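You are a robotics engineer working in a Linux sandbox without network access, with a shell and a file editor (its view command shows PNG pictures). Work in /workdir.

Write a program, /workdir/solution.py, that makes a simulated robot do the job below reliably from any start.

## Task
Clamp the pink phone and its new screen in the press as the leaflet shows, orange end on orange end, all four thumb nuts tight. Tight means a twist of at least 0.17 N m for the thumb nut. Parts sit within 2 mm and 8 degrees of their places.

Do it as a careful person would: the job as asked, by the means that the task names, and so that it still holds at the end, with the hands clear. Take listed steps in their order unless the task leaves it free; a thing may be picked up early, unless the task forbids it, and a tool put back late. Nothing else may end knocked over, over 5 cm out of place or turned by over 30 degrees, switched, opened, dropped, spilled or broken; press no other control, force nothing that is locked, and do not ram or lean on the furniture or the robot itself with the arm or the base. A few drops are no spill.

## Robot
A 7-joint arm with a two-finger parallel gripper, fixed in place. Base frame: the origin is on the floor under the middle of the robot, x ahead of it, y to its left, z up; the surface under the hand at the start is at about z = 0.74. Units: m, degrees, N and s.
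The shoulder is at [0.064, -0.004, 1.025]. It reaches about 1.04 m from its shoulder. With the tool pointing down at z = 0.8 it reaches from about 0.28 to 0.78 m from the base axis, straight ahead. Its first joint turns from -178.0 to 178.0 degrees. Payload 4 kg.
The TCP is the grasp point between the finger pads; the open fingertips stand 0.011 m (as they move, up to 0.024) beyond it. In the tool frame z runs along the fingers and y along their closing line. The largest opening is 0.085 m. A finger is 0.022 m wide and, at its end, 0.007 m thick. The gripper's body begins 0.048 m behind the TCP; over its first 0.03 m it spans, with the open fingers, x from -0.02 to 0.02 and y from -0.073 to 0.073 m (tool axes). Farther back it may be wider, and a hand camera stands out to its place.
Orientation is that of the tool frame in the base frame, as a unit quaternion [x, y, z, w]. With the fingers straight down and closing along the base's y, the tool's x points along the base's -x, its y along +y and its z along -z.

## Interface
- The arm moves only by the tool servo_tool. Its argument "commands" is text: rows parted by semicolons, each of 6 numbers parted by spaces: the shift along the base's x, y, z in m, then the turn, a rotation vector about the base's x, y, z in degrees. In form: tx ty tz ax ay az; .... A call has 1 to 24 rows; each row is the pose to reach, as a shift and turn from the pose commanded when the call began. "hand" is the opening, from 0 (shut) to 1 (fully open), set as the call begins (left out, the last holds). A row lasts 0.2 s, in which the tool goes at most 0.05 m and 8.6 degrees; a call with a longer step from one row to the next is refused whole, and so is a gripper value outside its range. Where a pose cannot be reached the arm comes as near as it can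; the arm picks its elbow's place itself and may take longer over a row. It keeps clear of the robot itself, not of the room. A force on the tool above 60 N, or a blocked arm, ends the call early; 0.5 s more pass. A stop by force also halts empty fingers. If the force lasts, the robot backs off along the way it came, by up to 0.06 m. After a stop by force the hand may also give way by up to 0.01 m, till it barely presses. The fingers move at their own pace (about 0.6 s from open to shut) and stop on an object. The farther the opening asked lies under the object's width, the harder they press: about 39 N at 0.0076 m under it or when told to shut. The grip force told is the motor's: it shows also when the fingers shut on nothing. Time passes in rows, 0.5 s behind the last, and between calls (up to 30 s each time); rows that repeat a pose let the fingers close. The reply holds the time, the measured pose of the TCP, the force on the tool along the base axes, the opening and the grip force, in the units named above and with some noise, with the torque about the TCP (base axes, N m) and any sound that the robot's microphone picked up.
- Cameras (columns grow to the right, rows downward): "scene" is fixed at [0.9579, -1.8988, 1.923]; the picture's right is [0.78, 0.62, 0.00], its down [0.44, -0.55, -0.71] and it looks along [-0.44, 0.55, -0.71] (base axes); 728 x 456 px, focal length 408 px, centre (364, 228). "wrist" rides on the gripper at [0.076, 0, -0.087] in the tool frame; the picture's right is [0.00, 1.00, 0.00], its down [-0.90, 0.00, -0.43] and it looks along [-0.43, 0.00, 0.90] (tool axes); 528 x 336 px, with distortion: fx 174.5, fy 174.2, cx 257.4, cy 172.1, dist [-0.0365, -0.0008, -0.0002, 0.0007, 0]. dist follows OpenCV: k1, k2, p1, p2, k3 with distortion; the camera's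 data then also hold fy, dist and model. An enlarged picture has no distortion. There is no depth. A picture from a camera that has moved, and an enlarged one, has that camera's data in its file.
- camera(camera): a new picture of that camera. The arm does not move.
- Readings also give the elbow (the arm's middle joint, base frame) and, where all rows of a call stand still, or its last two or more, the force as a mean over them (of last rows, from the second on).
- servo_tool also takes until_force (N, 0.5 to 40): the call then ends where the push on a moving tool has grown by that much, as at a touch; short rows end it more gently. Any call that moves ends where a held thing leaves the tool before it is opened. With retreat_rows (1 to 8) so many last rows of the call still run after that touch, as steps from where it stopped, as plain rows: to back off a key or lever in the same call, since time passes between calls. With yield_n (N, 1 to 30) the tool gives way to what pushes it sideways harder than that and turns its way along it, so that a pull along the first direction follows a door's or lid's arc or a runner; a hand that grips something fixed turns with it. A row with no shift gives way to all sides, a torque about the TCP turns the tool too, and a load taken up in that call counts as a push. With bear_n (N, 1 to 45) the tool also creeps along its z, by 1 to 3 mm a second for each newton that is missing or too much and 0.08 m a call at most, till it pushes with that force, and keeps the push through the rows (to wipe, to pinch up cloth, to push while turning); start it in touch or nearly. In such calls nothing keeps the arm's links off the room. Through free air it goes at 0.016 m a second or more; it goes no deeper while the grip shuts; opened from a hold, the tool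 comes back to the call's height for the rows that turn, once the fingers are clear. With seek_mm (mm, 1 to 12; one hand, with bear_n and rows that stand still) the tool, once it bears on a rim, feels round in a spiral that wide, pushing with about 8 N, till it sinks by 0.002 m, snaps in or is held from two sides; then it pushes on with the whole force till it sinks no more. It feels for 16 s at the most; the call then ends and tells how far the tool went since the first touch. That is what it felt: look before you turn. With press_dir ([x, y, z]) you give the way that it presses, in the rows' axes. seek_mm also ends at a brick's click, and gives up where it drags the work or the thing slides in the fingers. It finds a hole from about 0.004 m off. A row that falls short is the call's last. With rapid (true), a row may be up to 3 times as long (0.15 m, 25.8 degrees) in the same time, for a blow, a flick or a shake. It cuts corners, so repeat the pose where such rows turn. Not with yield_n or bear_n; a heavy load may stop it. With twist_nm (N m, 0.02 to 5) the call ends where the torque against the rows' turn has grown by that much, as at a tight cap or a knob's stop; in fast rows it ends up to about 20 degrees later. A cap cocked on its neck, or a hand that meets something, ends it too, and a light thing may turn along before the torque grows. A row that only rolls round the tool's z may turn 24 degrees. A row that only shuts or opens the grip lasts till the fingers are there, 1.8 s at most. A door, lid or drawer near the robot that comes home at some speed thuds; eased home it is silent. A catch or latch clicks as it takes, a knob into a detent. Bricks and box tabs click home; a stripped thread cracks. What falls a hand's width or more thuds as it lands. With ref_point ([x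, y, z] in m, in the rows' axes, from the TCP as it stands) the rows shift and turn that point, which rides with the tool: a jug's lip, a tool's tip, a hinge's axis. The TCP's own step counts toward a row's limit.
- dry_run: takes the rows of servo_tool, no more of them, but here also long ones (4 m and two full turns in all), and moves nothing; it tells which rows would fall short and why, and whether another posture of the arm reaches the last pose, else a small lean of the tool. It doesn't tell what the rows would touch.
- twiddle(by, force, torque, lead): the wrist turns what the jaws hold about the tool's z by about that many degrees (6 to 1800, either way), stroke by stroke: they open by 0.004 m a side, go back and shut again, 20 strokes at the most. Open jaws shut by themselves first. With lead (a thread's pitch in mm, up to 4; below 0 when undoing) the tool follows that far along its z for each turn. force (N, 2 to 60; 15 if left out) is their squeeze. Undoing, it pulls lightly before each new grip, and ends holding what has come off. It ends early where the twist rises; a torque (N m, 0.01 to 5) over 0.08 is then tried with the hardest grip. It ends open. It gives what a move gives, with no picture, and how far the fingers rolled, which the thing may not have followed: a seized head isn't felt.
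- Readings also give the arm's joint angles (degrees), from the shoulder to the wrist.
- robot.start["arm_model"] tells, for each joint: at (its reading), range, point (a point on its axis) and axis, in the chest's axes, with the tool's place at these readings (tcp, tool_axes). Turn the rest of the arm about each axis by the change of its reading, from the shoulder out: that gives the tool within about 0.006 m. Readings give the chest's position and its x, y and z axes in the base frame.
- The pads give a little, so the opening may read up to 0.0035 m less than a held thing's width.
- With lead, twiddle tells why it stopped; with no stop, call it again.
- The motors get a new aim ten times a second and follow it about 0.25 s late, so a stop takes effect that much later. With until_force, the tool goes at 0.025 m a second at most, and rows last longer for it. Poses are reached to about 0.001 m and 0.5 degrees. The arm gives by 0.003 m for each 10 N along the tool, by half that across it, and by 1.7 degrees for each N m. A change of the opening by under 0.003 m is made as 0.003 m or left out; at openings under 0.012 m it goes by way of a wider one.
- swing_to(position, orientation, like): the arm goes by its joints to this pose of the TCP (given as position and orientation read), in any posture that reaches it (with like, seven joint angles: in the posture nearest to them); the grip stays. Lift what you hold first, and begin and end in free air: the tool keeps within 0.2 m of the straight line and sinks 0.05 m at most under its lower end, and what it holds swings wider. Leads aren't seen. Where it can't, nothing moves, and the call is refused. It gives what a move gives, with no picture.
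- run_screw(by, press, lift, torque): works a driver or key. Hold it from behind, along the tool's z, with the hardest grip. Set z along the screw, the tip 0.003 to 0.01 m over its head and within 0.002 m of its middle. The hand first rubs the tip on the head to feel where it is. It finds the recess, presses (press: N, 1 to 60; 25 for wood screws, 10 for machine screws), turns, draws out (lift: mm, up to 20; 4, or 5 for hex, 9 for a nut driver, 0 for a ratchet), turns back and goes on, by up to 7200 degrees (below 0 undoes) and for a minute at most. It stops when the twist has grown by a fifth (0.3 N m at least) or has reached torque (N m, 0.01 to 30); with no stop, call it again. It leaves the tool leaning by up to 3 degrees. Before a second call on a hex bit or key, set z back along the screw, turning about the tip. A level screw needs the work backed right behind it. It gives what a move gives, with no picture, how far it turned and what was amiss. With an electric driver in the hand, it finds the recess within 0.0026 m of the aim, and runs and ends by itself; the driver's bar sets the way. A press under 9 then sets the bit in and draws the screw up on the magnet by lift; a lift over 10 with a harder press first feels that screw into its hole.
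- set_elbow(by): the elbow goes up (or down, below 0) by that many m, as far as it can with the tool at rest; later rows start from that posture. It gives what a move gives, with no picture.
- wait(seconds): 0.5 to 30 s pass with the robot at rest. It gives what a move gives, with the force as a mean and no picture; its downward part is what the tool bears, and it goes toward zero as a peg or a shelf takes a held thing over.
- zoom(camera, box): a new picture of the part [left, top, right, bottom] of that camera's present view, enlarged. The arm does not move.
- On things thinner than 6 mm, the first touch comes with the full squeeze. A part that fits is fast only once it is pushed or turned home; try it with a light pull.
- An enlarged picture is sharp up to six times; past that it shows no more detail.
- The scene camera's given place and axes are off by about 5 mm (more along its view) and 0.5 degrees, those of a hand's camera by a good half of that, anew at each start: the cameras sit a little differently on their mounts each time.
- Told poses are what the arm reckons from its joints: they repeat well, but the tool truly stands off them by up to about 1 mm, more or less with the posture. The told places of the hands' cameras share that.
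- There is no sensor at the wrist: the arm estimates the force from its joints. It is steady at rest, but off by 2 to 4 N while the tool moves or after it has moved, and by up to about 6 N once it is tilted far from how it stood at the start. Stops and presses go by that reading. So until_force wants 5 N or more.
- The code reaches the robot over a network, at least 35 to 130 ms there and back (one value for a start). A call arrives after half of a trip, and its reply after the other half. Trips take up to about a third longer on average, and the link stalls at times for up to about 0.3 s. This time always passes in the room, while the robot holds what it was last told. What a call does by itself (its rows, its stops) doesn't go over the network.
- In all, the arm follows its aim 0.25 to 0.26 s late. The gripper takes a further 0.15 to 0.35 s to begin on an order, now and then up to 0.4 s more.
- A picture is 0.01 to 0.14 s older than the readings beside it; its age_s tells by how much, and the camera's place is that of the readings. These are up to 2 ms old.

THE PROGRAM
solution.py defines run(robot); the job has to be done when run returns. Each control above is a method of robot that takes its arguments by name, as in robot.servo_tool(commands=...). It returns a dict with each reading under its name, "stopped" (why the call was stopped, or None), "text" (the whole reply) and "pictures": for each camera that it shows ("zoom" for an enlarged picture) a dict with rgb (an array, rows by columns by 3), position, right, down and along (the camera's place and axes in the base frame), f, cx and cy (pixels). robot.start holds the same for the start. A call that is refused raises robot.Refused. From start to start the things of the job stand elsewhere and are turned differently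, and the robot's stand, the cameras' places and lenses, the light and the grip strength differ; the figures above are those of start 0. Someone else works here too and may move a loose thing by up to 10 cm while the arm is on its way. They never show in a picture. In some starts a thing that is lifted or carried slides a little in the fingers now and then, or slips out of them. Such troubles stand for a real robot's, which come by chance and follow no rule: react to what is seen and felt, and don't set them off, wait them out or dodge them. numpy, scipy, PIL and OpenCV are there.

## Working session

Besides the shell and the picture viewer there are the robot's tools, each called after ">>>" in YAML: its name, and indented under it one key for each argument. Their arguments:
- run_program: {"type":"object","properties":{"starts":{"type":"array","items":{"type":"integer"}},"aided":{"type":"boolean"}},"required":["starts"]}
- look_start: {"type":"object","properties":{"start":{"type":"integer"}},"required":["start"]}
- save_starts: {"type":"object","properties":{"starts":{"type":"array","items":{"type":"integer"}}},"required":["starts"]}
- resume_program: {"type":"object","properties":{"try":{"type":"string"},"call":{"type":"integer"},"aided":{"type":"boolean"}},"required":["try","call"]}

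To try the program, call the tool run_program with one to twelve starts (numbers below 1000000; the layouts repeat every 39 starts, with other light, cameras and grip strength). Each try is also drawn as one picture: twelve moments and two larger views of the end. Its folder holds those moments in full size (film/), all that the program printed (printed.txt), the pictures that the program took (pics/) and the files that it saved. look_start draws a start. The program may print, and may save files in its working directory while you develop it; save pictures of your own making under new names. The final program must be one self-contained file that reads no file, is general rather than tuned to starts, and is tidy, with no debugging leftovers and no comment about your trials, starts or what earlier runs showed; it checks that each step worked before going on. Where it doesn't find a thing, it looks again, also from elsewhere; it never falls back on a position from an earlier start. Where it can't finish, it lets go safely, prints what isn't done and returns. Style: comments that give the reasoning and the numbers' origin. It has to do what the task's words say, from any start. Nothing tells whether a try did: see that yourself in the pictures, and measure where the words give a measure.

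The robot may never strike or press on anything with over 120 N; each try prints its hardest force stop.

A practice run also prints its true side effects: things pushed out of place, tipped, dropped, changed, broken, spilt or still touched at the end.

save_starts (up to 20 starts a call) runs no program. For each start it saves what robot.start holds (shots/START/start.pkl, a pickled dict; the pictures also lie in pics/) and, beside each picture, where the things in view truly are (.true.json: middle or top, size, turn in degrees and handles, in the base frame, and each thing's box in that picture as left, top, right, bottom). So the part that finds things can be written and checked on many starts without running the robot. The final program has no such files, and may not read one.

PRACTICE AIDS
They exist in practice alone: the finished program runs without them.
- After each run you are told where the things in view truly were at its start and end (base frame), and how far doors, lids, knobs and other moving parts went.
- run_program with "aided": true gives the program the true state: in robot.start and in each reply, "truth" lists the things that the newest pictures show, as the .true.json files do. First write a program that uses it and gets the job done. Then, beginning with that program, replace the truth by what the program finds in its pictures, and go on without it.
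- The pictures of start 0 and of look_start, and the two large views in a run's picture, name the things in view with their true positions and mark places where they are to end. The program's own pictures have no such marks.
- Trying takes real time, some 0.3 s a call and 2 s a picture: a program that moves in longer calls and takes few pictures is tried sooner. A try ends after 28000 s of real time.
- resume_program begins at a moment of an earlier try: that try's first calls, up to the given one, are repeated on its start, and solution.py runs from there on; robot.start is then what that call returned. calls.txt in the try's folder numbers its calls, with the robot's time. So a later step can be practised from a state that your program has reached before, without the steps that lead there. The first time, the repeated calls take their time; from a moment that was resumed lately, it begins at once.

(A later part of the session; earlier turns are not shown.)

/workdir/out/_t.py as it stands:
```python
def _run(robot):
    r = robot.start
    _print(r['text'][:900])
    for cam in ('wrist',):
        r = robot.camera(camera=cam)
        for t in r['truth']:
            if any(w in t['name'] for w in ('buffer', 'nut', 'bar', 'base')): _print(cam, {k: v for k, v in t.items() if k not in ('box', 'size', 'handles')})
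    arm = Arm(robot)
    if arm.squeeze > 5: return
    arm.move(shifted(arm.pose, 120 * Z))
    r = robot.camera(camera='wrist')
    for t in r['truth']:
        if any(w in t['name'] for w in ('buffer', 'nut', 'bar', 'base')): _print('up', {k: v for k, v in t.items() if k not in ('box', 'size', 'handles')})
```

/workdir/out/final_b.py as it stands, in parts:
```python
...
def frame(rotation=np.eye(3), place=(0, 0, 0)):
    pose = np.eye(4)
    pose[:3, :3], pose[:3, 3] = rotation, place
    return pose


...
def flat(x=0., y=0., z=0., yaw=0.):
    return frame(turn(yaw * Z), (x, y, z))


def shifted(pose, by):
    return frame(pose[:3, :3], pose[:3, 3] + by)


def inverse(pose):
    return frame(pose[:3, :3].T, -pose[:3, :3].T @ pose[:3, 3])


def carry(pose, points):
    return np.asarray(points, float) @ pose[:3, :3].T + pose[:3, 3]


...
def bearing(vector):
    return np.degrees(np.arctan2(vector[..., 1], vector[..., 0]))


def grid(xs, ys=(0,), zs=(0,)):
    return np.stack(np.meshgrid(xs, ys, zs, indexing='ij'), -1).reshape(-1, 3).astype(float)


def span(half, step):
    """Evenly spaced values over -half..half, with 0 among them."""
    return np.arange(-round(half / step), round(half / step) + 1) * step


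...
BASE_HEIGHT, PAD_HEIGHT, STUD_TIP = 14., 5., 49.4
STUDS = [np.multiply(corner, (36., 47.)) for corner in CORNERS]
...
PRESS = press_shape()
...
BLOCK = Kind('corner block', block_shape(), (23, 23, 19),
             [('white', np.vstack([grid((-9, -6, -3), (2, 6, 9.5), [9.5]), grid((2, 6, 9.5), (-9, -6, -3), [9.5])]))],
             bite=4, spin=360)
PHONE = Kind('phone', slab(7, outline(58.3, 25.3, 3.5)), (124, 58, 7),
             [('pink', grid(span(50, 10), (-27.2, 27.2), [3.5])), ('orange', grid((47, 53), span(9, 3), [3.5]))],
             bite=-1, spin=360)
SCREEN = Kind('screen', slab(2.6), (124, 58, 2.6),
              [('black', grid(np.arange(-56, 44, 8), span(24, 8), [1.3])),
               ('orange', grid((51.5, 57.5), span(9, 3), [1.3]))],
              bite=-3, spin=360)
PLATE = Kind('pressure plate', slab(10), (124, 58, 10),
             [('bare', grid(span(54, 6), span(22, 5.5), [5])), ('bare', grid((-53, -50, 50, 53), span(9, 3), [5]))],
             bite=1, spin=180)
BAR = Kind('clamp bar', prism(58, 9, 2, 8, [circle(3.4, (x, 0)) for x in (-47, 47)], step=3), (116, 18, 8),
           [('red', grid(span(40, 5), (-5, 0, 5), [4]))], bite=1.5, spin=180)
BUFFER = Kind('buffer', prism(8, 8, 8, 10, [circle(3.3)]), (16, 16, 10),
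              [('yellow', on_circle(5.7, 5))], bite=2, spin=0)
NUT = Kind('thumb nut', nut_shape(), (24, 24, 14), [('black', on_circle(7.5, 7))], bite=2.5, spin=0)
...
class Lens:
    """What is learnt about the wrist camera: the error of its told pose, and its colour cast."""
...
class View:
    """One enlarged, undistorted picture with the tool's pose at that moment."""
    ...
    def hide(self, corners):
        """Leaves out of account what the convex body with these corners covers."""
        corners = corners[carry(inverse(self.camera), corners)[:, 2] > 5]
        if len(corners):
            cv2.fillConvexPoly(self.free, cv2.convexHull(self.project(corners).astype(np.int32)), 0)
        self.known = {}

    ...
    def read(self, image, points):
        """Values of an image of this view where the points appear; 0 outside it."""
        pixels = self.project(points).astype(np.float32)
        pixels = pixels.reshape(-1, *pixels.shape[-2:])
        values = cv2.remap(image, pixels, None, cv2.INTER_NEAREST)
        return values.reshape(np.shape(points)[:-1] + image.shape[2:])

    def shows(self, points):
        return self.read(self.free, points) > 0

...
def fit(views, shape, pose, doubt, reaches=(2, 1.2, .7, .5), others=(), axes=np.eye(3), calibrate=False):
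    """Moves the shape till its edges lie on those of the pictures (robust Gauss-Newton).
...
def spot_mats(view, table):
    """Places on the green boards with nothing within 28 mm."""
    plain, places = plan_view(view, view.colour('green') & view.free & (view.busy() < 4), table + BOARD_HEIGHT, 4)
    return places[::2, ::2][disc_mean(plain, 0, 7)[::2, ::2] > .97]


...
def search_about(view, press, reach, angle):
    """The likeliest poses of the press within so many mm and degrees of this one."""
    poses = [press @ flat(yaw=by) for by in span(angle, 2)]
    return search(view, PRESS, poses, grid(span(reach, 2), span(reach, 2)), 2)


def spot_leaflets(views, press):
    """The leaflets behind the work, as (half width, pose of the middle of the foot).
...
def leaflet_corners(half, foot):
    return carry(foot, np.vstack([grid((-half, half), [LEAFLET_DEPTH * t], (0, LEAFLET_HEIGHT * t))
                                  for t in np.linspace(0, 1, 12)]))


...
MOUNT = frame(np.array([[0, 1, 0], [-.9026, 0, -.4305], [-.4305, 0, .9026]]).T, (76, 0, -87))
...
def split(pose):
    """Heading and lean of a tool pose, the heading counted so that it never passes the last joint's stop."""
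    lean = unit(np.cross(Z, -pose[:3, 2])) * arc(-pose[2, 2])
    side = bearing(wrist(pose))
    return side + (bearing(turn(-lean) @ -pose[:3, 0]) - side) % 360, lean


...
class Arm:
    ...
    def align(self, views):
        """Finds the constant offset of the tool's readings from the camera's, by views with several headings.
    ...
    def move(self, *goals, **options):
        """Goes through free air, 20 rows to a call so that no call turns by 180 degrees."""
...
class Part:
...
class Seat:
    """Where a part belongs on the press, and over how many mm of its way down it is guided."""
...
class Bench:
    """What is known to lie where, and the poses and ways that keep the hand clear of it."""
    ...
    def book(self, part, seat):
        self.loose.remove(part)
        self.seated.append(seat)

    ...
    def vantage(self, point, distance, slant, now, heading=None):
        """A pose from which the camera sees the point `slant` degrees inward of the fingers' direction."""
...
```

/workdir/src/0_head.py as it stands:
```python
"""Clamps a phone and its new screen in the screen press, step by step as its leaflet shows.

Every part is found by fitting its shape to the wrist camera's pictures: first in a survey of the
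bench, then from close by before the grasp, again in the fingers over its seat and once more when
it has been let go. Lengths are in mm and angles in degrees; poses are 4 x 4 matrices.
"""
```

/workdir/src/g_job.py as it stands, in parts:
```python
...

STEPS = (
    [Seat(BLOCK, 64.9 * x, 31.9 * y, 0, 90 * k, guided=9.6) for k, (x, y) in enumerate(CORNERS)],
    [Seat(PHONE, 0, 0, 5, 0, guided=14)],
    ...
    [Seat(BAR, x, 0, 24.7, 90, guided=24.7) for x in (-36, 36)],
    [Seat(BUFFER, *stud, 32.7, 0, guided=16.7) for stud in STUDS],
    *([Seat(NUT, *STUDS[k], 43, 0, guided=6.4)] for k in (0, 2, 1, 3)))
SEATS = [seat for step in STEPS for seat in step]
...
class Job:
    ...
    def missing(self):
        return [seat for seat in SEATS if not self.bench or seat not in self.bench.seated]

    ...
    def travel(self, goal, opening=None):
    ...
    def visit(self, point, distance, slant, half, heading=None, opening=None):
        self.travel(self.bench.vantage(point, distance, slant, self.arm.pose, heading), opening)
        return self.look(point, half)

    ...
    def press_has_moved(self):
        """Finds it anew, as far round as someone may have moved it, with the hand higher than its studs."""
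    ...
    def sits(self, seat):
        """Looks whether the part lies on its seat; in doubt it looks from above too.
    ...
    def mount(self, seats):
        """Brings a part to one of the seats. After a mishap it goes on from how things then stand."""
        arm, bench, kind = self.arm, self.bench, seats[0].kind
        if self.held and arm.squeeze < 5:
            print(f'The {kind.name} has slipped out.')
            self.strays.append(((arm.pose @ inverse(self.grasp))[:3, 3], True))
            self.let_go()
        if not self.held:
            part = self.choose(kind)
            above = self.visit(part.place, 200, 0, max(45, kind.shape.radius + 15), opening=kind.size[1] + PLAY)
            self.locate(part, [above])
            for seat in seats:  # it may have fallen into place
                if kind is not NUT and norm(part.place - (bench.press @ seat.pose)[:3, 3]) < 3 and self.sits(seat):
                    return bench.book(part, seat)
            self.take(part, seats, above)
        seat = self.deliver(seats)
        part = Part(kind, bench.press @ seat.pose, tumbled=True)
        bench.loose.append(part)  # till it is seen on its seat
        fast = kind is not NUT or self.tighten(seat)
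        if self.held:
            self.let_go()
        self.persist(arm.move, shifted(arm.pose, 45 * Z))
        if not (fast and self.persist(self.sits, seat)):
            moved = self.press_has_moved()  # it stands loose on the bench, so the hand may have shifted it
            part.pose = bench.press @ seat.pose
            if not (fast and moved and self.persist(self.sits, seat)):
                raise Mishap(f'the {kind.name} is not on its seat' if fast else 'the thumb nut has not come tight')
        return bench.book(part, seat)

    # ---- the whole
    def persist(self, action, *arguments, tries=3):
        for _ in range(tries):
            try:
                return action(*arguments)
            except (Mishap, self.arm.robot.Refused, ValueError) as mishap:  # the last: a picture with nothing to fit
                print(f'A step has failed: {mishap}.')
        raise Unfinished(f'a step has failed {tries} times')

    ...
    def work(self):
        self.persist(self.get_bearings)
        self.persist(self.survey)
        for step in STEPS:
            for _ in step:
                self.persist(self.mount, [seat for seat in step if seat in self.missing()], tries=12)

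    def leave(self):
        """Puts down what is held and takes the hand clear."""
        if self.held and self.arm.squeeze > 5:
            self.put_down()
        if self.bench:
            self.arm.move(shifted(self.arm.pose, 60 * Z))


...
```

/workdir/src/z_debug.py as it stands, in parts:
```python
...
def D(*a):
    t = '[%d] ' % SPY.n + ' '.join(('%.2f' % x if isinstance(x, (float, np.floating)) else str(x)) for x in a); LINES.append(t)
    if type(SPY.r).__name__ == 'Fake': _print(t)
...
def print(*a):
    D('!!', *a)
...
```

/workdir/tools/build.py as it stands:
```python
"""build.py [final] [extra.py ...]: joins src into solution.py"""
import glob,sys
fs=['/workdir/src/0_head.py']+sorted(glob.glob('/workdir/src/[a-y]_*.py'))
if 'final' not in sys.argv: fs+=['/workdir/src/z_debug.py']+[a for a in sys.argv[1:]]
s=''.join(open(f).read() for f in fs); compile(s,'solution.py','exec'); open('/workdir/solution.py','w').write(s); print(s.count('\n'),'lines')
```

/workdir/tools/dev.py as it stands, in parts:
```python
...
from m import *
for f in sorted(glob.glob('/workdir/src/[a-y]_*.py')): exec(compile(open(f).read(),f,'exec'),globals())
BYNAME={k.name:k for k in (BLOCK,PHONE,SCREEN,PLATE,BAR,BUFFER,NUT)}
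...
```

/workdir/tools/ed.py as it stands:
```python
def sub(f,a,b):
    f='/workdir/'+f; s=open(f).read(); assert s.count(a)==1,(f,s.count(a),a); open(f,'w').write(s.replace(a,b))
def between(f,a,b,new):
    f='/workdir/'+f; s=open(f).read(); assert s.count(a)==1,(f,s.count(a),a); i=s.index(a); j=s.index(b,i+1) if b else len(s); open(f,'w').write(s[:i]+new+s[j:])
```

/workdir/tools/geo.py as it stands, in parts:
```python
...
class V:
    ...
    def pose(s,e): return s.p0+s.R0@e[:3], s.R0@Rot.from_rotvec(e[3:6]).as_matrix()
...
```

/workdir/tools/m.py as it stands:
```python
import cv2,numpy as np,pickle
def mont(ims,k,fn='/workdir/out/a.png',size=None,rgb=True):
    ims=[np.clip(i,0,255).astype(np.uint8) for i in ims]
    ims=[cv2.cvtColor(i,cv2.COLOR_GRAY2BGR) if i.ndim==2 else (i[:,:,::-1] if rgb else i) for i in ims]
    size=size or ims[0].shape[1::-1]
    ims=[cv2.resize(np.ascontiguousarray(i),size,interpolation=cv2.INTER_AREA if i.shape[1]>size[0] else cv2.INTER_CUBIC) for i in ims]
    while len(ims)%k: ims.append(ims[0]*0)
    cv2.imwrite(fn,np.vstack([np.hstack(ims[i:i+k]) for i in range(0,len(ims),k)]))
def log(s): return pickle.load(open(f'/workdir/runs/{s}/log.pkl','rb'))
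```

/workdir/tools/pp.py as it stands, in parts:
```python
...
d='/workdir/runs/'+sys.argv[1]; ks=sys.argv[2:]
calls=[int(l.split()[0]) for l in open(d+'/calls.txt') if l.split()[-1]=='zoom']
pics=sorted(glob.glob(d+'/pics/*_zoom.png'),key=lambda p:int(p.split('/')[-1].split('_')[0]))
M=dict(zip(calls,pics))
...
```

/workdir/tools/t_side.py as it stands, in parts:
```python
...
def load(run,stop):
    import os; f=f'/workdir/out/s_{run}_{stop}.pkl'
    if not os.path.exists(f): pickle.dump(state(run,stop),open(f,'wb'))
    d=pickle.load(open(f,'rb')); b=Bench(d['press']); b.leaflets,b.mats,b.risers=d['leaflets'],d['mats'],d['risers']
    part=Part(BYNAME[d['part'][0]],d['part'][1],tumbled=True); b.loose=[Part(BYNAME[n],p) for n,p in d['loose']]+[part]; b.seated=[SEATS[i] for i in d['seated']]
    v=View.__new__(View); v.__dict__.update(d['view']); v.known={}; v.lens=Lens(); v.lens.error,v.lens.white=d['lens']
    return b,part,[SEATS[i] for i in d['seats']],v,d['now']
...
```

```bash
cd /workdir
cat src/d_finding.py; sed -n 1,200p src/c_vision.py
```

```text
# ---------------------------------------------------------------- finding things

def painted(view, kind, pose):
    """The share of the part's marks that have their colour (of the worst colour)."""
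    eye = carry(inverse(pose), view.camera[:3, 3])
    shares = []
    for colour, points in kind.paint:
        if not kind.long:  # small parts may lie any way up, so their whole near side is read
            points = kind.skin[kind.shape.distance(kind.skin + 2 * unit(eye - kind.skin)) > .8] * .8
        points = carry(pose, points)
        points = points[view.shows(points)]
        shares.append(view.read(view.colour(colour), points).mean() if len(points) else .5)
    return min(shares)


def attitudes(kind, tumbled=False):
    """The ways a part may lie: flat, leaning on something or, after a fall, on any side."""
    if kind.long:
        return [turn(yaw * Z) for yaw in range(0, 180, 4)]
    leans = [np.eye(3)] + [turn(lean * turn(way * Z) @ X) for lean, ways in ((15, 6), (32, 12))
                           for way in np.arange(ways) * 360 / ways]
    if kind.spin == 0:
        falls = [turn(lean * turn(way * Z) @ X) for lean in range(50, 181, 16) for way in range(0, 360, 15)]
        return leans + falls if tumbled else leans
    sides = [turn(lean * axis) for axis in (X, Y) for lean in (-115, -90, -65, 65, 90, 115)] \
        + [turn(180 * X), turn(90 * unit(X - Y))]
    return [turn(yaw * Z) @ lean for lean in (leans + sides if tumbled else leans) for yaw in range(0, 360, 10)]


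def settle(views, kind, poses, doubt, others=(), axes=np.eye(3), reaches=(2.5, 1.5, 1, .7, .5)):
    """Fits the part from each first guess and returns the best fit whose colours are right."""
    best = Fit(poses[0] if len(poses) else None)
    for pose in poses:
        found = fit(views, kind.shape, pose, doubt, reaches, others, axes)
        if found.score > best.score:
            # A long part's outline does not tell its ends apart; its orange tab does.
            ends = [found.pose, found.pose @ flat(yaw=180)][:1 + kind.long]
            shares = [np.mean([painted(view, kind, end) for view in views]) for end in ends]
            if max(shares) > .4:
                best = Fit(ends[int(np.argmax(shares))], found.support, found.score)
    return best


def tilted(pose, rolls, pitches, yaws):
    return [pose @ frame(turn(angles)) for angles in grid(rolls, pitches, yaws)]


def close_fit(views, kind, near, tumbled=False, others=()):
    """The pose of a part whose middle is within some 8 mm of that of the pose `near`."""
    if kind.long:
        poses = tilted(near, span(12 * tumbled, 6), span(8 * tumbled, 4), span(8, 2))
        doubt = (5, 5, 5) + ((8, 8, 3) if tumbled else (1, 1, 3))
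    else:
        poses, doubt = [frame(way, near[:3, 3]) for way in attitudes(kind, tumbled)], (5, 5, 4, 12, 12, 12)
    shifts, guesses = grid(span(8, 1.3), span(8, 1.3), span(6 * tumbled, 6)), [near] * tumbled
    for view in views:
        guesses += search(view, kind.shape, poses, shifts, 1.3, 8 // len(views) + 2)
    return settle(views, kind, guesses, doubt, others)


def plan_view(view, image, level, step):
    """An image of this view as seen from straight above on the plane z = level, and its cells' places."""
    eye = view.camera[:3, 3]
    height, width = view.free.shape
    rays = np.c_[(grid((0, width), (0, height))[:, :2] - view.centre) / view.focal, np.ones(4)] @ view.camera[:3, :3].T
    corners = eye + rays * ((level - eye[2]) / np.minimum(rays[:, 2:], -.5))
    xs, ys = (np.arange(low, high, step) for low, high in zip(corners.min(0)[:2], corners.max(0)[:2]))
    places = grid(xs, ys, [level]).reshape(len(xs), len(ys), 3)
    return view.read(image, places), places


def disc_mean(image, inner, outer):
    reach = np.arange(-int(outer), int(outer) + 1)
    radius = np.hypot(reach[:, None], reach)
    kernel = ((radius >= inner) & (radius <= outer)).astype(np.float32)
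    return cv2.filter2D(image.astype(np.float32), -1, kernel / kernel.sum())


def spot_small(view, kind, table):
    """Patches of the part's colour and size that stand out from what is round them, with how well they do."""
    step, radius, eye = 1.5, kind.size[0] / 2, view.camera[:3, 3]
    level = table + 2 + kind.size[2] * .7
    mask, places = plan_view(view, view.colour(kind.paint[0][0]), level, step)
    seen = view.shows(places)
    if kind is not BUFFER:
        # Black and white are told against the surroundings: the arm's own shadow lies over the bench.
        value = view.read((view.rgb / view.lens.white).mean(2), places)
        value[~seen] = np.median(value[seen])
        around = cv2.medianBlur(np.clip(value, 0, 255).astype(np.uint8), 41) + 1.
        mask = mask * (value > 1.13 * around if kind is BLOCK else value < .68 * around)
    mask = mask * seen
    merit = disc_mean(mask, 0, .9 * radius / step) - disc_mean(mask, (radius + 5) / step, (radius + 12) / step)
    merit *= disc_mean(seen, 0, (radius + 2) / step) > .95
    patches = []
    while merit.max() > .35 and len(patches) < 8:
        place = places[np.unravel_index(merit.argmax(), merit.shape)]
        patches.append((merit.max(), place + (place - eye) * .2 * kind.size[2] / (eye[2] - level)))
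        merit[norm(places - place) < 1.6 * radius] = 0
    return patches


def spot_long(view, kind, level):
    """Outlines of the part's size at about this height, tried wherever its main colour fills enough of the ground."""
    colour = kind.paint[-1 if kind is PHONE else 0][0]
    mask, places = plan_view(view, view.colour(colour) & view.free, level, 3)
    if kind is PHONE:  # its middle is mixed, but lies 50 mm from its orange tab
        likely = disc_mean(mask, 13, 20) > .01
    else:
        likely = disc_mean(mask, 0, .4 * kind.size[1] / 3) > .5
    if not likely.any():
        return []
    shifts = places[likely]
    middle = shifts.mean(0)
    return search(view, kind.shape, [frame(way, middle) for way in attitudes(kind)], shifts - middle, 2.5, 6)


def spot(view, kind, table):
    """What looks like a part of this kind in a wide view, as (likeness from 0 to 1, pose)."""
    seen, eye = [], view.camera[:3, 3]
    if kind.long:
        for pose in spot_long(view, kind, table + RISER_HEIGHT + kind.size[2] / 2 - 3):
            found = settle([view], kind, [pose], (5, 5, 4, 2, 2, 4), reaches=(4, 3, 2, 1.5))
            whole = view.shows(carry(found.pose, kind.skin)).mean()
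            seen.append((found.support * whole * painted(view, kind, found.pose) ** .5, found.pose))
        return seen
    for merit, place in spot_small(view, kind, table):
        poses = [frame(way, place) for way in attitudes(kind)[:36]]
        guesses = search(view, kind.shape, poses, grid(span(4.5, 1.5), span(4.5, 1.5)), 1.5, 2)
        found = settle([view], kind, guesses, (3, 3, 2, 10, 10, 12), reaches=(3, 2, 1.5))
        # The fit is surer of the place, the patch of the height: slide along the line of sight.
        middle = eye + (found.pose[:3, 3] - eye) * (place[2] - eye[2]) / (found.pose[2, 3] - eye[2])
        seen.append((found.support * min(1, merit / .7) ** .5, frame(found.pose[:3, :3], middle)))
    return seen


def spot_fallen(view, kind, table, solids):
    """The same for a part that may lie any way up, on the bench or on these solids."""
    seen, eye = [], view.camera[:3, 3]

    def clearance(points):
        return np.min([shape.distance(carry(inverse(pose), points)) for shape, pose in solids], axis=0)

    if kind.long:
        shifts, rolls = grid(span(15, 2.5), span(15, 2.5), span(8, 8)), span(90 if kind is BAR else 45, 15)
        leads = [(1, search(view, kind.shape, tilted(pose, rolls, span(32, 8), span(6, 3)), shifts, 2, 3))
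                 for rise in range(5, 66, 15) for pose in spot_long(view, kind, table + rise)[:3]]
    else:
        leads = []
        for merit, place in spot_small(view, kind, table):
            sight = np.arange(0, 73, 8)[:, None] * (eye - place) / (eye - place)[2]
            gaps = clearance(place + sight)
            sight = sight[(gaps > 0) & ((sight[:, 2] < 9) | (gaps < 15))]
            shifts = (sight[:, None] + grid(span(6, 1.5), span(6, 1.5))).reshape(-1, 3)
            poses = [frame(way, place) for way in attitudes(kind, tumbled=True)]
            if len(shifts):
                leads.append((merit, search(view, kind.shape, poses, shifts, 1.5, 6)))
    for merit, guesses in leads:
        found = settle([view], kind, guesses, (4, 4, 4, 10, 10, 10), solids, reaches=(3, 2, 1.5))
        skin = carry(found.pose, kind.skin)
        # It neither floats nor lies inside anything, but for the error of a height judged by its size.
        gap, height = clearance(skin).min(), skin[:, 2].min() - table
        if found.support and min(gap, height) > -9 and min(gap, height - RISER_HEIGHT) < 12:
            shown = (view.edges(kind.shape, found.pose, solids)[2].sum()
                     / kind.shape.seen_from(carry(inverse(found.pose), eye))[2].sum())
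            share = min(shown * 1.1, merit / .6, painted(view, kind, found.pose) / .7, 1)
            seen.append((found.support * share ** .5, found.pose))
    return seen


def spot_mats(view, table):
    """Places on the green boards with nothing within 28 mm."""
    plain, places = plan_view(view, view.colour('green') & view.free & (view.busy() < 4), table + BOARD_HEIGHT, 4)
    return places[::2, ::2][disc_mean(plain, 0, 7)[::2, ::2] > .97]


def spot_press(view, table):
    """The empty press, by its teal pad: a whole rectangle of the right size. None if there is none."""
    mask, places = plan_view(view, view.colour('teal') & view.free, table + BASE_HEIGHT + PAD_HEIGHT, 2)
    for contour in cv2.findContours(mask, cv2.RETR_EXTERNAL, cv2.CHAIN_APPROX_NONE)[0]:
        points = places[contour[:, 0, 1], contour[:, 0, 0], :2].astype(np.float32)
        middle, (length, width), yaw = cv2.minAreaRect(points)
        if length < width:
            length, width, yaw = width, length, yaw + 90
        pose = flat(*middle, table + BASE_HEIGHT, yaw)
        if (abs(length - 100) < 16 and abs(width - 48) < 12 and cv2.contourArea(points) > .7 * length * width
                and view.shows(carry(pose, grid((-62, 62), (-36, 36)))).all()):
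            return pose if pose[:2, 1] @ pose[:2, 3] > 0 else pose @ flat(yaw=180)
    return None


def search_about(view, press, reach, angle):
    """The likeliest poses of the press within so many mm and degrees of this one."""
    poses = [press @ flat(yaw=by) for by in span(angle, 2)]
    return search(view, PRESS, poses, grid(span(reach, 2), span(reach, 2)), 2)


def spot_leaflets(views, press):
    """The leaflets behind the work, as (half width, pose of the middle of the foot).

    They stand loose, so the hand has to miss them. A foot is a long straight line with bright
    paper behind it and darker bench before it; lines printed on the paper lie further back.
    """
    ws, us, lines = span(800, 2), np.arange(110, 240, 2), []
    for yaw in span(8, .5):
        line = press @ flat(z=-BASE_HEIGHT, yaw=yaw)
        places = carry(line, grid(ws, us)).reshape(len(ws), len(us), 3)
        votes, looks = np.zeros((2, len(ws), len(us)), np.float32)
        for view in views:
            layers = np.dstack([view.rgb[..., 0], view.colour('white'), view.colour('green'), view.free])
            paper, bench, nearer = (view.read(layers, places + by * line[:3, 1]) for by in (3.5, -3.5, -11))
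            shown = paper[..., 3] * nearer[..., 3]
            brighter = paper[..., 0] > 1.13 * np.maximum(bench[..., 0], nearer[..., 0])
            votes += shown * brighter * paper[..., 1] * (1 - nearer[..., 2])
            looks += shown
        lines.append((line, (votes > .4 * looks).astype(np.float32)))
    leaflets = []
    while True:
        fill = np.array([cv2.blur(foot, (3, 61), borderType=cv2.BORDER_CONSTANT) for _, foot in lines])
        longer = np.array([cv2.blur(foot, (3, 201), borderType=cv2.BORDER_CONSTANT) for _, foot in lines])
        if fill.max() < .6:
            return leaflets
        k, i, j = np.unravel_index(((fill >= .6) * (fill + longer + 2 - us / 150)).argmax(), fill.shape)
        line, foot = lines[k]
        # A small part in front of the foot may break the line for up to 40 mm.
        run = cv2.morphologyEx(cv2.morphologyEx(foot[:, j:j + 1], cv2.MORPH_OPEN, np.ones((9, 1))),
                               cv2.MORPH_CLOSE, np.ones((21, 1)))[:, 0] > 0
        run[max(0, i - 10):i + 11] = True
        pieces = np.cumsum(~run)
        low, high = ws[run & (pieces == pieces[i])][[0, -1]]
        leaflets.append(((high - low) / 2 + 1, line @ flat((low + high) / 2, us[j])))
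        for _, foot in lines:
            foot[(ws > low - 80) & (ws < high + 80)] = 0


def leaflet_body(half, foot):
    """A tilted box that holds the whole wedge, as (shape, pose)."""
    slope, length = np.degrees(np.arctan2(LEAFLET_HEIGHT, LEAFLET_DEPTH)), np.hypot(LEAFLET_HEIGHT, LEAFLET_DEPTH)
    return Shape([(0, 0, 0, half, length / 2, 85, 0)]), foot @ frame(turn(slope * X)) @ flat(0, length / 2, -85)


def leaflet_corners(half, foot):
    return carry(foot, np.vstack([grid((-half, half), [LEAFLET_DEPTH * t], (0, LEAFLET_HEIGHT * t))
                                  for t in np.linspace(0, 1, 12)]))


# ---------------------------------------------------------------- seeing

class Lens:
    """What is learnt about the wrist camera: the error of its told pose, and its colour cast."""

    def __init__(self):
        self.error, self.white = np.eye(4), np.ones(3, np.float32)


class View:
    """One enlarged, undistorted picture with the tool's pose at that moment."""

    def __init__(self, picture, tool, opening, lens):
        axes = Rotation.from_matrix(np.c_[picture['right'], picture['down'], picture['along']]).as_matrix()
        self.told, self.tool, self.lens = frame(axes, np.multiply(picture['position'], 1000)), tool, lens
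        self.focal, self.centre = picture['f'], np.array([picture['cx'], picture['cy']]) - .5
        raw = np.asarray(picture['rgb'], np.float32)
        blur = np.clip(self.focal / 600, .9, 1.4)  # the more a picture is enlarged, the softer it is anyway
        self.rgb, light = (cv2.GaussianBlur(image, (0, 0), blur) for image in (raw, raw ** 2))
        # Edges are found in the picture's square root, so that those in the dark count too; most of
        # it is plain, so the median is the grain, which serves as the unit. They are placed in its
        # square, which goes with the light that the lens blurs: elsewhere bright things look swollen.
        tensor = gradients(np.sqrt(self.rgb + 10))
        self.tensor = tensor / max(float(np.median(tensor[..., 0] + tensor[..., 2])), .02)
        self.light = gradients(light)
        self.free = np.zeros(self.rgb.shape[:2], np.uint8)
        self.free[3:-3, 3:-3] = 1
        self.known = {}
        for box in finger_shape(opening).boxes:
            self.hide(carry(tool, box[:3] + grid(*[(-1, 1)] * 3) * (box[3:6] + .5)))

    def hide(self, corners):
        """Leaves out of account what the convex body with these corners covers."""
        corners = corners[carry(inverse(self.camera), corners)[:, 2] > 5]
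        if len(corners):
            cv2.fillConvexPoly(self.free, cv2.convexHull(self.project(corners).astype(np.int32)), 0)
        self.known = {}

    def without(self, bodies):
        """A copy of this view with these convex bodies hidden too."""
        view = copy(self)
        view.free = self.free.copy()
        for corners in bodies:
            view.hide(corners)
        return view

    @property
    def camera(self):
        return self.told @ self.lens.error

    def project(self, points):
        local = carry(inverse(self.camera), points)
        return local[..., :2] / np.maximum(local[..., 2:], 5) * self.focal + self.centre

    def scale(self, points):
        """Pixels per mm at these points."""
        return self.focal / np.maximum(carry(inverse(self.camera), points)[..., 2], 5)

    def read(self, image, points):
        """Values of an image of this view where the points appear; 0 outside it."""
        pixels = self.project(points).astype(np.float32)
        pixels = pixels.reshape(-1, *pixels.shape[-2:])
        values = cv2.remap(image, pixels, None, cv2.INTER_NEAREST)
        return values.reshape(np.shape(points)[:-1] + image.shape[2:])

    def shows(self, points):
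        return self.read(self.free, points) > 0

    def colour(self, name):
        """Mask of one of the kit's colours, by ratios of the channels, which light does not change."""
        if name in self.known:
            return self.known[name]
        r, g, b = cv2.split(self.rgb / self.lens.white + 4)
        value, low = np.maximum(np.maximum(r, g), b), np.minimum(np.minimum(r, g), b)
        usual = np.median(value[self.free > 0])
        green = (g > 1.07 * r) & (g > 1.05 * b)
        masks = {
            'teal': lambda: (r < .55 * np.minimum(g, b)) & (b > 30),
            'yellow': lambda: (b < .55 * g) & (r > .98 * g) & (r < 1.5 * g),
            'orange': lambda: (r > 1.45 * g) & (g > 1.25 * b),
            'red': lambda: (r > 1.9 * g) & (r > 1.9 * b),
            'pink': lambda: (r > 1.2 * g) & (b > 1.05 * g),
            'green': lambda: green,
            'black': lambda: (value < .68 * usual) & (value - low < .25 * value + 5),
            'white': lambda: (low > .75 * value) & ~green & (value > .75 * usual),
            'bare': lambda: (low > .75 * value) & ~green & (value > .55 * usual) & (self.busy() < 4),
        }
        return self.known.setdefault(name, masks[name]().astype(np.uint8))

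    def busy(self):
        """Edge strength in any direction."""
        return np.sqrt(self.tensor[..., 0] + self.tensor[..., 2])

    def clutter(self, known):
        """Mask of the plain edges in the picture, less those within the outline of the `known` points."""
        mask = (self.busy() > 5).astype(np.uint8) & self.free
        return cv2.fillConvexPoly(mask, cv2.convexHull(self.project(known).astype(np.int32)), 0)

    def edge_maps(self, tolerance):
        """For 8 directions, how plainly an edge of that direction runs within `tolerance` pixels (0..1)."""
        tolerance = round(2 * tolerance) / 2
        if tolerance in self.known:
            return self.known[tolerance]
        size = 2 * int(tolerance * .5) + 1
        maps = []
        for angle in np.arange(8) * np.pi / 8:
            strength = clarity(across(self.tensor, np.cos(angle), np.sin(angle))).astype(np.float32)
            strength = cv2.GaussianBlur(cv2.dilate(strength, np.ones((size, size))), (0, 0), tolerance * .5)
            maps.append(np.where(self.free, strength, np.float32(.35)))
        return self.known.setdefault(tolerance, np.array(maps))

    def edges(self, shape, pose, others=()):
        """The shape's edges in this view, less those behind other things."""
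        eye = self.camera[:3, 3]
        points, directions, weights = shape.seen_from(carry(inverse(pose), eye))
        world = carry(pose, points)
        keep = self.shows(world)
        rays = world + np.arange(0, 100, 3)[:, None, None] * unit(eye - world)
        for other, where in others:
            keep &= other.distance(carry(inverse(where), rays)).min(0) > .8
        return points[keep], directions[keep], weights[keep]

    def normals(self, points, directions):
        tangents = unit(self.project(points + .1 * directions) - self.project(points))
        return np.c_[tangents[:, 1], -tangents[:, 0]]

    def nearest_edges(self, points, normals, reach):
        """How far along each normal the picture's edge lies (pixels), and how plain it is (0..1)."""
        steps = span(reach + 2, .5)
        pixels = (self.project(points)[:, None] + steps[:, None] * normals[:, None]).astype(np.float32)
        strength, light = (across(cv2.remap(tensor, pixels, None, cv2.INTER_CUBIC), normals[:, :1], normals[:, 1:])
                           for tensor in (self.tensor, self.light))
        rows, inner = np.arange(len(points)), steps[1:-1]
        nearness = np.exp(-(inner / reach) ** 2) * (abs(inner) <= reach + .5)
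        merit = peaks(strength) * np.sqrt(strength[:, 1:-1]) * nearness
        found = merit.argmax(1)
        apart = np.where(peaks(light), abs(inner - inner[found, None]), np.inf)
        placed = np.where(apart.min(1) <= 1.5, apart.argmin(1), found)
        before, here, after = (light[rows, placed + k] for k in range(3))
        fraction = np.clip((before - after) / np.minimum(before - 2 * here + after, -1e-6), -1, 1) / 2
        return inner[placed] + .5 * fraction, clarity(strength[rows, found + 1]) * (merit[rows, found] > 0)


def gradients(image):
    """The tensor (xx, xy, yy) of a colour picture's gradient."""
    gx, gy = (cv2.Sobel(image, cv2.CV_32F, k, 1 - k) for k in (1, 0))
    return np.dstack([(gx * gx).sum(2), (gx * gy).sum(2), (gy * gy).sum(2)])


def peaks(rows):
    return (rows[:, 1:-1] >= rows[:, :-2]) & (rows[:, 1:-1] > rows[:, 2:])


def across(tensor, nx, ny):
    """Gradient across an edge of normal (nx, ny), less that along it."""
    across2 = tensor[..., 0] * nx * nx + 2 * tensor[..., 1] * nx * ny + tensor[..., 2] * ny * ny
    return np.sqrt(np.maximum(3 * across2 - 2 * (tensor[..., 0] + tensor[..., 2]), 0))


def clarity(strength):
    """0 for grain (under 1.5 times its median), rising towards 1 for a plain edge."""
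    excess = np.maximum(strength - 1.5, 0)
    return excess / (excess + 2)


def search(view, shape, poses, shifts, tolerance, keep=5, others=()):
    """Tries every pose at every shift against the picture's edges; returns the best few poses.

    An edge that is found adds to the score and one that is missing takes from it, so a pose that
    explains more of the picture beats one that shows little. `tolerance` is in mm.
    """
    camera = view.camera
    maps = view.edge_maps(max(1.5, tolerance * view.scale(poses[0][:3, 3])))
    height, width = maps.shape[1:]
    moves = (shifts @ camera[:3, :3]).astype(np.float32)
    results = []
    for pose in poses:
        if others:
            points, directions, weights = view.edges(shape, pose, others)
        else:
            points, directions, weights = shape.seen_from(carry(inverse(pose), camera[:3, 3]))
        if len(points) < 8:
            continue
        # 70 points spread evenly by weight stand for them all.
        pick = np.searchsorted(np.cumsum(weights), (np.arange(70) + .5) / 70 * weights.sum())
        points = carry(pose, points[pick])
        layer = np.round(bearing(view.normals(points, directions[pick] @ pose[:3, :3].T)) / 22.5).astype(int) % 8
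        local = carry(inverse(camera), points).astype(np.float32)
        zoom = np.float32(view.focal) / np.maximum(local[:, 2] + moves[:, 2:], 5)
        u, v = (np.clip((local[:, k] + moves[:, k:k + 1]) * zoom + np.float32(view.centre[k] + .5), 0, limit - 1)
                .astype(np.int32) for k, limit in enumerate((width, height)))
        score = (maps[layer, v, u].mean(1) - .35) * weights.sum()
        for _ in range(min(keep, 1 + len(shifts) // 600)):
            best = score.argmax()
            results.append((score[best], shifted(pose, shifts[best])))
            score[norm(shifts - shifts[best]) < 8 * tolerance] = -np.inf
    chosen = []
    probe = shape.radius * np.eye(3)
```

```bash
cd /workdir; python3 - <<'E'
exec(open('tools/ed.py').read())
f='src/g_job.py'
sub(f,'''STEPS = (
    [Seat(BLOCK''','''BUFFERS = [Seat(BUFFER, *stud, 32.7, 0, guided=16.7) for stud in STUDS]
NUTS = [Seat(NUT, *stud, 43, 0, guided=6.4) for stud in STUDS]
STEPS = (
    [Seat(BLOCK''')
sub(f,'''    [Seat(BUFFER, *stud, 32.7, 0, guided=16.7) for stud in STUDS],
    *([Seat(NUT, *STUDS[k], 43, 0, guided=6.4)] for k in (0, 2, 1, 3)))''','''    BUFFERS,
    *([NUTS[k]] for k in (0, 2, 1, 3)))''')
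sub(f,'''        return bench.book(part, seat)

    # ---- the whole
''','''        return bench.book(part, seat)

    def review(self):
        """Tightening a nut may jolt a buffer off another stud; such a one is put on the list again."""
        bench = self.bench
        for seat, nut in zip(BUFFERS, NUTS):
            if seat in bench.seated and nut not in bench.seated:
                # From over the middle the studs are seen at 20 degrees, so that a buffer's height shows.
                self.travel(bench.vantage(carry(bench.press, STUD_TIP * Z), 150, 0, self.arm.pose))
                if not (self.sits(seat) or self.press_has_moved() and self.sits(seat)):
                    print('A spring buffer has left its stud.')
                    bench.seated.remove(seat)
                    bench.loose.append(Part(BUFFER, bench.press @ seat.pose, tumbled=True))

    # ---- the whole
''')
sub(f,'''        for step in STEPS:
            for _ in step:
                self.persist(self.mount, [seat for seat in step if seat in self.missing()], tries=12)
''','''        while missing := self.missing():  # it ends: each round seats a part, and only four lead to a review
            step = next(step for step in STEPS if missing[0] in step)
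            self.persist(self.mount, [seat for seat in step if seat in missing], tries=12)
            if step[0].kind is NUT:
                self.persist(self.review)
''')
E
python3 --version; sed -n 1,80p src/z_debug.py | cut -c1-260; cat tools/resume.py
```

```text
Python 3.13.15


# ================================================================ DEV ONLY
import pickle, time, traceback
np.set_printoptions(precision=2, suppress=True, linewidth=200)
class Spy:
    def __init__(s, robot):
        s.r = robot; s.start = robot.start; s.Refused = robot.Refused; s.log = [('start', {}, robot.start)]; s.truth = []; s.n = 0
    def __getattr__(s, name):
        def call(**kw):
            s.n += 1
            try: o = getattr(s.r, name)(**kw)
            except s.Refused as e:
                s.log.append((name, kw, str(e))); D('REFUSED', name, str(e)[:200]); raise
            s.log.append((name, kw, o))
            if name == 'zoom': s.truth = o.get('truth') or []
            if o.get('stopped') and 'as much as was asked' not in o['stopped']: D('  stopped', name, o['stopped'][:150])
            for l in o.get('text', '').split('\n'):
                if 'sound' in l or 'heard' in l: D('  SOUND', l[:100])
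            return o
        return call
LINES = []
SPY = None
def D(*a):
    t = '[%d] ' % SPY.n + ' '.join(('%.2f' % x if isinstance(x, (float, np.floating)) else str(x)) for x in a); LINES.append(t)
    if type(SPY.r).__name__ == 'Fake': _print(t)
_print = print
def print(*a):
    D('!!', *a)
NAMES = {'corner block': BLOCK, 'thumb nut': NUT, 'spring buffer': BUFFER, 'clamp bar': BAR, 'open pink phone': PHONE, 'new glass screen': SCREEN, 'pressure plate': PLATE}
def versus(kind, pose, axes=np.eye(3)):
    ts = [t for t in SPY.truth if NAMES.get(t['name']) is kind]
    if not ts: return ''
    t = min(ts, key=lambda t: norm(np.array(t['centre']) * 1000 - pose[:3, 3]))
    return 'err %s tilt %.0f/%s' % (((pose[:3, 3] - np.array(t['centre']) * 1000) @ axes).round(1), arc(pose[2, 2]), t['tilt'])
def wrap(cls, name, after):
    f = getattr(cls, name)
    def g(*a, **k):
        r = f(*a, **k); after(r, *a, **k); return r
    setattr(cls, name, g)
FITS = []
_fit = fit
def fit(*a, **k):
    r = _fit(*a, **k); FITS.append(r); return r
_settle = settle
SETTLED = []
def settle(*a, **k):
    n = len(FITS); r = _settle(*a, **k); del FITS[n:]; SETTLED.append(r); return r
wrap(Job, 'measure_press', lambda r, j: D('press', j.bench.press[:3, 3], bearing(j.bench.press[:3, 0]), 'support', FITS[-1].support, 'bias', j.arm.bias, 'lens', j.arm.lens.error[:3, 3], j.arm.lens.white))
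wrap(Job, 'take_stock', lambda r, j, *a, **k: D('stock', [(p.kind.name[-5:], int(100 * p.likeness), *carry(inverse(j.bench.press), p.place)[:2].round().astype(int).tolist()) for p in j.bench.loose if p.kind in a[1]].__repr__().replace(' ', '').replace(chr(39),
     'leaf', [carry(inverse(j.bench.press) @ f, [[-h, 0, 0], [h, 0, 0]])[:, :2].round().astype(int).ravel().tolist() for h, f in j.bench.leaflets]))
wrap(Job, 'locate', lambda r, j, p, v: D(' locate', p.kind.name, len(v), SETTLED[-1].support, 'raw z', SETTLED[-1].pose[2, 3] - p.pose[2, 3], 'tilt', arc(SETTLED[-1].pose[2, 2]), versus(p.kind, p.pose)))
wrap(Job, 'take', lambda r, j, p, s, v: D(' took', p.kind.name, 'lean %.0f' % arc(-j.arm.pose[2, 2]), 'pitch %.0f' % arc(-j.grasp[2, 2]), inverse(j.grasp)[:3, 3], j.arm.opening, j.arm.squeeze, np.round(j.arm.reply['joint angles']).astype(int)))
_cg = Job.check_grasp
def cg(j):
    g = j.grasp; n = len(FITS)
    try: _cg(j)
    finally:
        e = j.arm.pose @ inverse(g); A = j.arm.pose[:3, :3]
        f = lambda r: '%s %s %.2f %.0f' % ((r.pose[:3, 3] - e[:3, 3]) @ A, (rotvec(r.pose[:3, :3] @ e[:3, :3].T) @ A).round(1), r.support, r.score) if r.pose is not None else None
        D(' hand kept', f(FITS[n]), '| slid', f(max(FITS[n+1:], key=lambda r: r.score)), versus(j.held, j.arm.pose @ inverse(j.grasp), A))
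Job.check_grasp = cg
_cp = Job.check_press
def cp(j, s):
    n = len(FITS)
    try: return _cp(j, s)
    finally:
        r = FITS[n] if len(FITS) > n else FITS[-1]; D(' press', (inverse(j.bench.press) @ r.pose)[:3, 3], bearing(r.pose[:3, 0]) - bearing(j.bench.press[:3, 0]), r.support)
Job.check_press = cp
wrap(Job, 'set_in', lambda r, j, s, t: D(' set_in', r, (j.arm.pose[:3, 3] - t[:3, 3]), rotvec(j.arm.pose[:3, :3] @ t[:3, :3].T), 'F', j.arm.reply['contact_force']))
wrap(Job, 'sits', lambda r, j, s: D(' SITS', s.kind.name, r, FITS[-1].support, FITS[-1].pose[:3, 3] - (j.bench.press @ s.pose)[:3, 3], versus(s.kind, j.bench.press @ s.pose)))
wrap(Arm, 'note', lambda r, a, o: D('  twiddle', o['fingers rolled'], o['strokes'], a.pose[:3, 3], o['contact_force']) if 'strokes' in o else None)
_work = Job.work
def work(j):
    try: _work(j)
    except Unfinished: raise
    except Exception: print(traceback.format_exc()[-900:]); raise
Job.work = work
_run = run
def run(robot):
"""resume.py RUN:CALL ... [extra..]: builds solution.py that goes on from the state the Job of RUN had after CALL (pick a call that ends a mount attempt)"""
import sys,pickle,base64,os,subprocess
exec(open('/workdir/tools/replay.py').read())
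def state(run,call):
    f=f'/workdir/out/r_{run}_{call}.pkl'
    if not os.path.exists(f):
        snap={}
        def patch(g):
            m=g['Job'].mount
            def m2(j,seats):
                if g['SPY'].n<=call:
                    b=j.bench; snap.update(n=g['SPY'].n,lens=(j.arm.lens.error,j.arm.lens.white),bias=j.arm.bias,b={k:getattr(b,k) for k in('press','leaflets','leaflets_seen','mats')},risers=[(s.boxes[0,3],p) for s,p in b.risers],
                      loose=[(p.kind.name,p.pose,p.likeness,p.tumbled) for p in b.loose],seated=[g['SEATS'].index(s) for s in b.seated],held=j.held and j.held.name,grasp=j.grasp,strays=list(j.strays))
                return m(j,seats)
            g['Job'].mount=m2
        rep(run,call+1,patch=patch); pickle.dump(snap,open(f,'wb'))
    S=pickle.load(open(f,'rb')); S['b']['mats']=S['b']['mats'].round(); print(run,'state of call',S['n']); S['pos']=pickle.load(open(f'/workdir/runs/{run}/log.pkl','rb'))[call][2]['position']; return S
S=[state(a.split(':')[0],int(a.split(':')[1])) for a in sys.argv[1:] if ':' in a]
import zlib
open('/workdir/out/_resume.py','w').write('''
import base64,zlib
_SS=pickle.loads(zlib.decompress(base64.b64decode(%r)))
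def _run(robot):
    _S=min(_SS,key=lambda s:norm(np.subtract(s['pos'],robot.start['position'])))
    K={k.name:k for k in NAMES.values()}; j=Job(robot); j.arm.lens.error,j.arm.lens.white=_S['lens']; b=j.bench=Bench(_S['b']['press']); b.__dict__.update(_S['b']); b.risers=[(NARROW_RISER if s<40 else WIDE_RISER,p) for s,p in _S['risers']]; j.arm.bias=_S['bias']; j.arm.note(robot.start)
    b.loose=[Part(K[n],*r) for n,*r in _S['loose']]; b.seated=[SEATS[i] for i in _S['seated']]; j.held=K.get(_S['held']); j.grasp=_S['grasp']; j.strays=_S['strays']
    globals().get('_prepare',lambda j:0)(j)
    try:
        for _ in range(%d):
            step=next(s for s in STEPS if j.missing()[0] in s)
            j.persist(j.mount,[s for s in step if s in j.missing()],tries=12)
            if not j.missing(): break
    except Unfinished: print('Not done')
'''%(base64.b64encode(zlib.compress(pickle.dumps(S))),int(os.environ.get('N',1))))
subprocess.run(['python3','/workdir/tools/build.py','/workdir/out/_resume.py']+[a for a in sys.argv[1:] if ':' not in a])
```

```bash
cd /workdir; cat runs/049_start219/pics/009_zoom.json | head -c 700; echo; cat tools/dev.py | head -20; cat > out/_mk.py <<'E'
import sys,glob,json,pickle,zlib,base64
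from PIL import Image
exec(''.join(open(f).read() for f in ['src/0_head.py']+sorted(glob.glob('src/[a-y]_*.py'))))
d='runs/049_start219'
calls=[int(l.split()[0]) for l in open(d+'/calls.txt') if l.split()[-1]=='zoom']
M=dict(zip(calls,sorted(glob.glob(d+'/pics/*_zoom.png'),key=lambda p:int(p.split('/')[-1].split('_')[0]))))
lens=Lens()
def V(k,opening=85):
    j=json.load(open(M[k][:-3]+'json')); j['rgb']=np.array(Image.open(M[k]).convert('RGB'))
    told=frame(Rotation.from_matrix(np.c_[j['right'],j['down'],j['along']]).as_matrix(),np.multiply(j['position'],1000))
    return View(j,told@inverse(MOUNT),opening,lens)
press=flat(435,393,754,-45)
v=V(5); grey=np.median(v.read(v.rgb,carry(press,grid(span(90,6),(-75,-55,55,75)))),axis=0); lens.white=(grey/grey.mean()).astype(np.float32)
views=[V(k) for k in (7,9,11,13,16)]
press=search_about(views[2],press,12,4)[0]; press[2,3]=754
f=fit(views,PRESS,press,(10,10,.1,.3,.3,3),(6,5,4,3,2,1.5,1,1,.7,.7),calibrate=True); print(f.support,f.pose[:3,3],lens.error[:3,3])
press=flat(*f.pose[:3,3],bearing(f.pose[:3,0]))
views=[V(k,40) for k in (24,27,30,33,36,39,42)]
leaf=spot_leaflets(views,press)
for v in views:
    for l in leaf: v.hide(leaflet_corners(*l))
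mats=np.vstack([spot_mats(v,740) for v in views]).round()
print(len(leaf),len(mats))
S=dict(lens=(lens.error,lens.white),press=press,leaf=leaf,mats=mats)
open('out/_t.py','w').write('''
import base64,zlib
_S=pickle.loads(zlib.decompress(base64.b64decode(%r)))
def _run(robot):
    j=Job(robot); arm=j.arm; arm.lens.error,arm.lens.white=_S['lens']; b=j.bench=Bench(_S['press'])
    b.leaflets=b.leaflets_seen=_S['leaf']; b.mats=_S['mats']
    b.risers=[(k.riser,flat(x,y,752,-45)) for k,x,y in ((PHONE,197,445),(SCREEN,264,512),(PLATE,331,579),(BAR,621,270),(BAR,660,309))]
    b.seated=SEATS[:-3]; b.loose=[Part(NUT,flat(x,y,747)) for x,y in ((381,277),(502,36),(393,169))]
    arm.move(shifted(arm.pose,45*Z)); j.sits(NUTS[0])
    j.persist(j.review)
    arm.align([j.visit(b.press[:3,3],280,-5,85,-45+way) for way in (180,270,360)]); D('bias',arm.bias)
    j.get_bearings=j.survey=lambda:None
    j.work(); j.leave()
'''%base64.b64encode(zlib.compress(pickle.dumps(S))))
E
python3 out/_mk.py && python3 tools/build.py out/_t.py
```

```text
{"position": [0.4796, 0.3443, 0.9426], "right": [-0.7081, -0.7061, -0.0044], "down": [-0.6398, 0.6389, 0.4271], "along": [-0.2988, 0.3052, -0.9042], "f": 381.1, "cx": 264.1, "cy": 205.1, "age_s": 0.03}
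import sys,glob,pickle,time
sys.path.insert(0,'/workdir/tools')
from m import *
for f in sorted(glob.glob('/workdir/src/[a-y]_*.py')): exec(compile(open(f).read(),f,'exec'),globals())
BYNAME={k.name:k for k in (BLOCK,PHONE,SCREEN,PLATE,BAR,BUFFER,NUT)}
np.set_printoptions(precision=2,suppress=True,linewidth=200)
STARTS=['011_start%d'%s for s in (8,2,6,9,10,14,16,18,26,28,33,36)]
def V(l,lens):
    T=l['pose'].copy() if 'pose' in l else frame(Rotation.from_quat(l['q']).as_matrix(),l['p'])
    T[:3,3]*=1000
    v=View(l['pic'],T,l['w']*1000,lens); v.raw=l['pic']['rgb']; return v
def draw(v,items,sc=1,mask=True):
    im=cv2.resize(getattr(v,'raw',v.rgb).astype(np.uint8),None,fx=sc,fy=sc,interpolation=cv2.INTER_CUBIC).copy()
    if mask:
        cs=cv2.findContours(cv2.resize(v.free,im.shape[1::-1],interpolation=cv2.INTER_NEAREST),cv2.RETR_LIST,cv2.CHAIN_APPROX_NONE)[0]
        cv2.drawContours(im,cs,-1,(0,255,255),1)
    for it in items:
        P=carry(it[1],v.edges(it[0],it[1],it[2] if len(it)>2 else ())[0])
        for u in v.project(P):
            cv2.circle(im,tuple((((u+.5)*sc-.5)*16).astype(int).tolist()),14,(255,0,255),-1,cv2.LINE_AA,4)
0.7582684388499297 [432.97278041 391.67373868 754.22897436] [2.53106583 0.04481873 3.37189597]
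2 530
1926 lines
```

>>> resume_program:
  try: "049_start219"
  call: 277
  aided: true

```text
start 219: the program ran to its end; ended at 945 s after 292 calls; force stops 0; side effects: sp buffer2 on the floor; picture: runs/052_start219/film.png
truly, at the start (base frame, m): corner block middle [0.541, 0.289, 0.754], turned -20.0 degrees; corner block middle [0.286, 0.358, 0.749], turned -146.0 degrees; corner block middle [0.643, 0.13, 0.752], turned 133.0 degrees; corner block middle [0.617, 0.184, 0.754], turned 34.0 degrees; open pink phone middle [0.197, 0.445, 0.755], turned -45.0 degrees; new glass screen middle [0.264, 0.512, 0.753], turned -45.0 degrees; pressure plate middle [0.331, 0.579, 0.757], turned -45.0 degrees; clamp bar middle [0.621, 0.27, 0.756], turned -45.0 degrees; clamp bar middle [0.66, 0.309, 0.756], turned -45.0 degrees; spring buffer middle [0.306, 0.326, 0.745], turned 47.0 degrees; spring buffer middle [0.562, 0.13, 0.75], turned -28.0 degrees; spring buffer middle [0.261, 0.319, 0.745], turned -2.0 degrees; thumb nut middle [0.381, 0.277, 0.747], turned -149.0 degrees; thumb nut middle [0.502, 0.036, 0.747], turned -154.0 degrees; thumb nut middle [0.432, 0.239, 0.75], turned 78.0 degrees; thumb nut middle [0.393, 0.169, 0.747], turned 33.0 degrees
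truly, at the end (base frame, m): corner block middle [0.367, 0.413, 0.764], turned 136.0 degrees; corner block middle [0.412, 0.459, 0.764], turned 44.0 degrees; open pink phone middle [0.435, 0.391, 0.762], turned -44.0 degrees; pressure plate middle [0.435, 0.391, 0.774], turned -44.0 degrees; clamp bar middle [0.461, 0.366, 0.783], turned 45.0 degrees; clamp bar middle [0.41, 0.416, 0.783], turned 45.0 degrees; spring buffer middle [0.442, 0.448, 0.792], turned -10.0 degrees; thumb nut middle [0.381, 0.277, 0.747], turned -149.0 degrees; thumb nut middle [0.494, 0.398, 0.804], turned -163.0 degrees; press leaflet middle [0.633, 0.558, 0.873], turned -44.0 degrees; clamp parts board middle [0.575, 0.224, 0.746], turned -45.0 degrees; upper shell middle [0.807, 0.117, 0.755], turned -45.0 degrees; control board middle [0.737, 0.048, 0.755], turned -45.0 degrees; shell parts board middle [0.741, 0.051, 0.746], turned -45.0 degrees; screen press base middle [0.435, 0.39, 0.772], turned -45.0 degrees; rumble motor middle [0.686, -0.028, 0.749], turned -45.0 degrees
cpu 29 mishaps 16 ['[292] !! Traceback (most recent call last):\n  File "solution']
```

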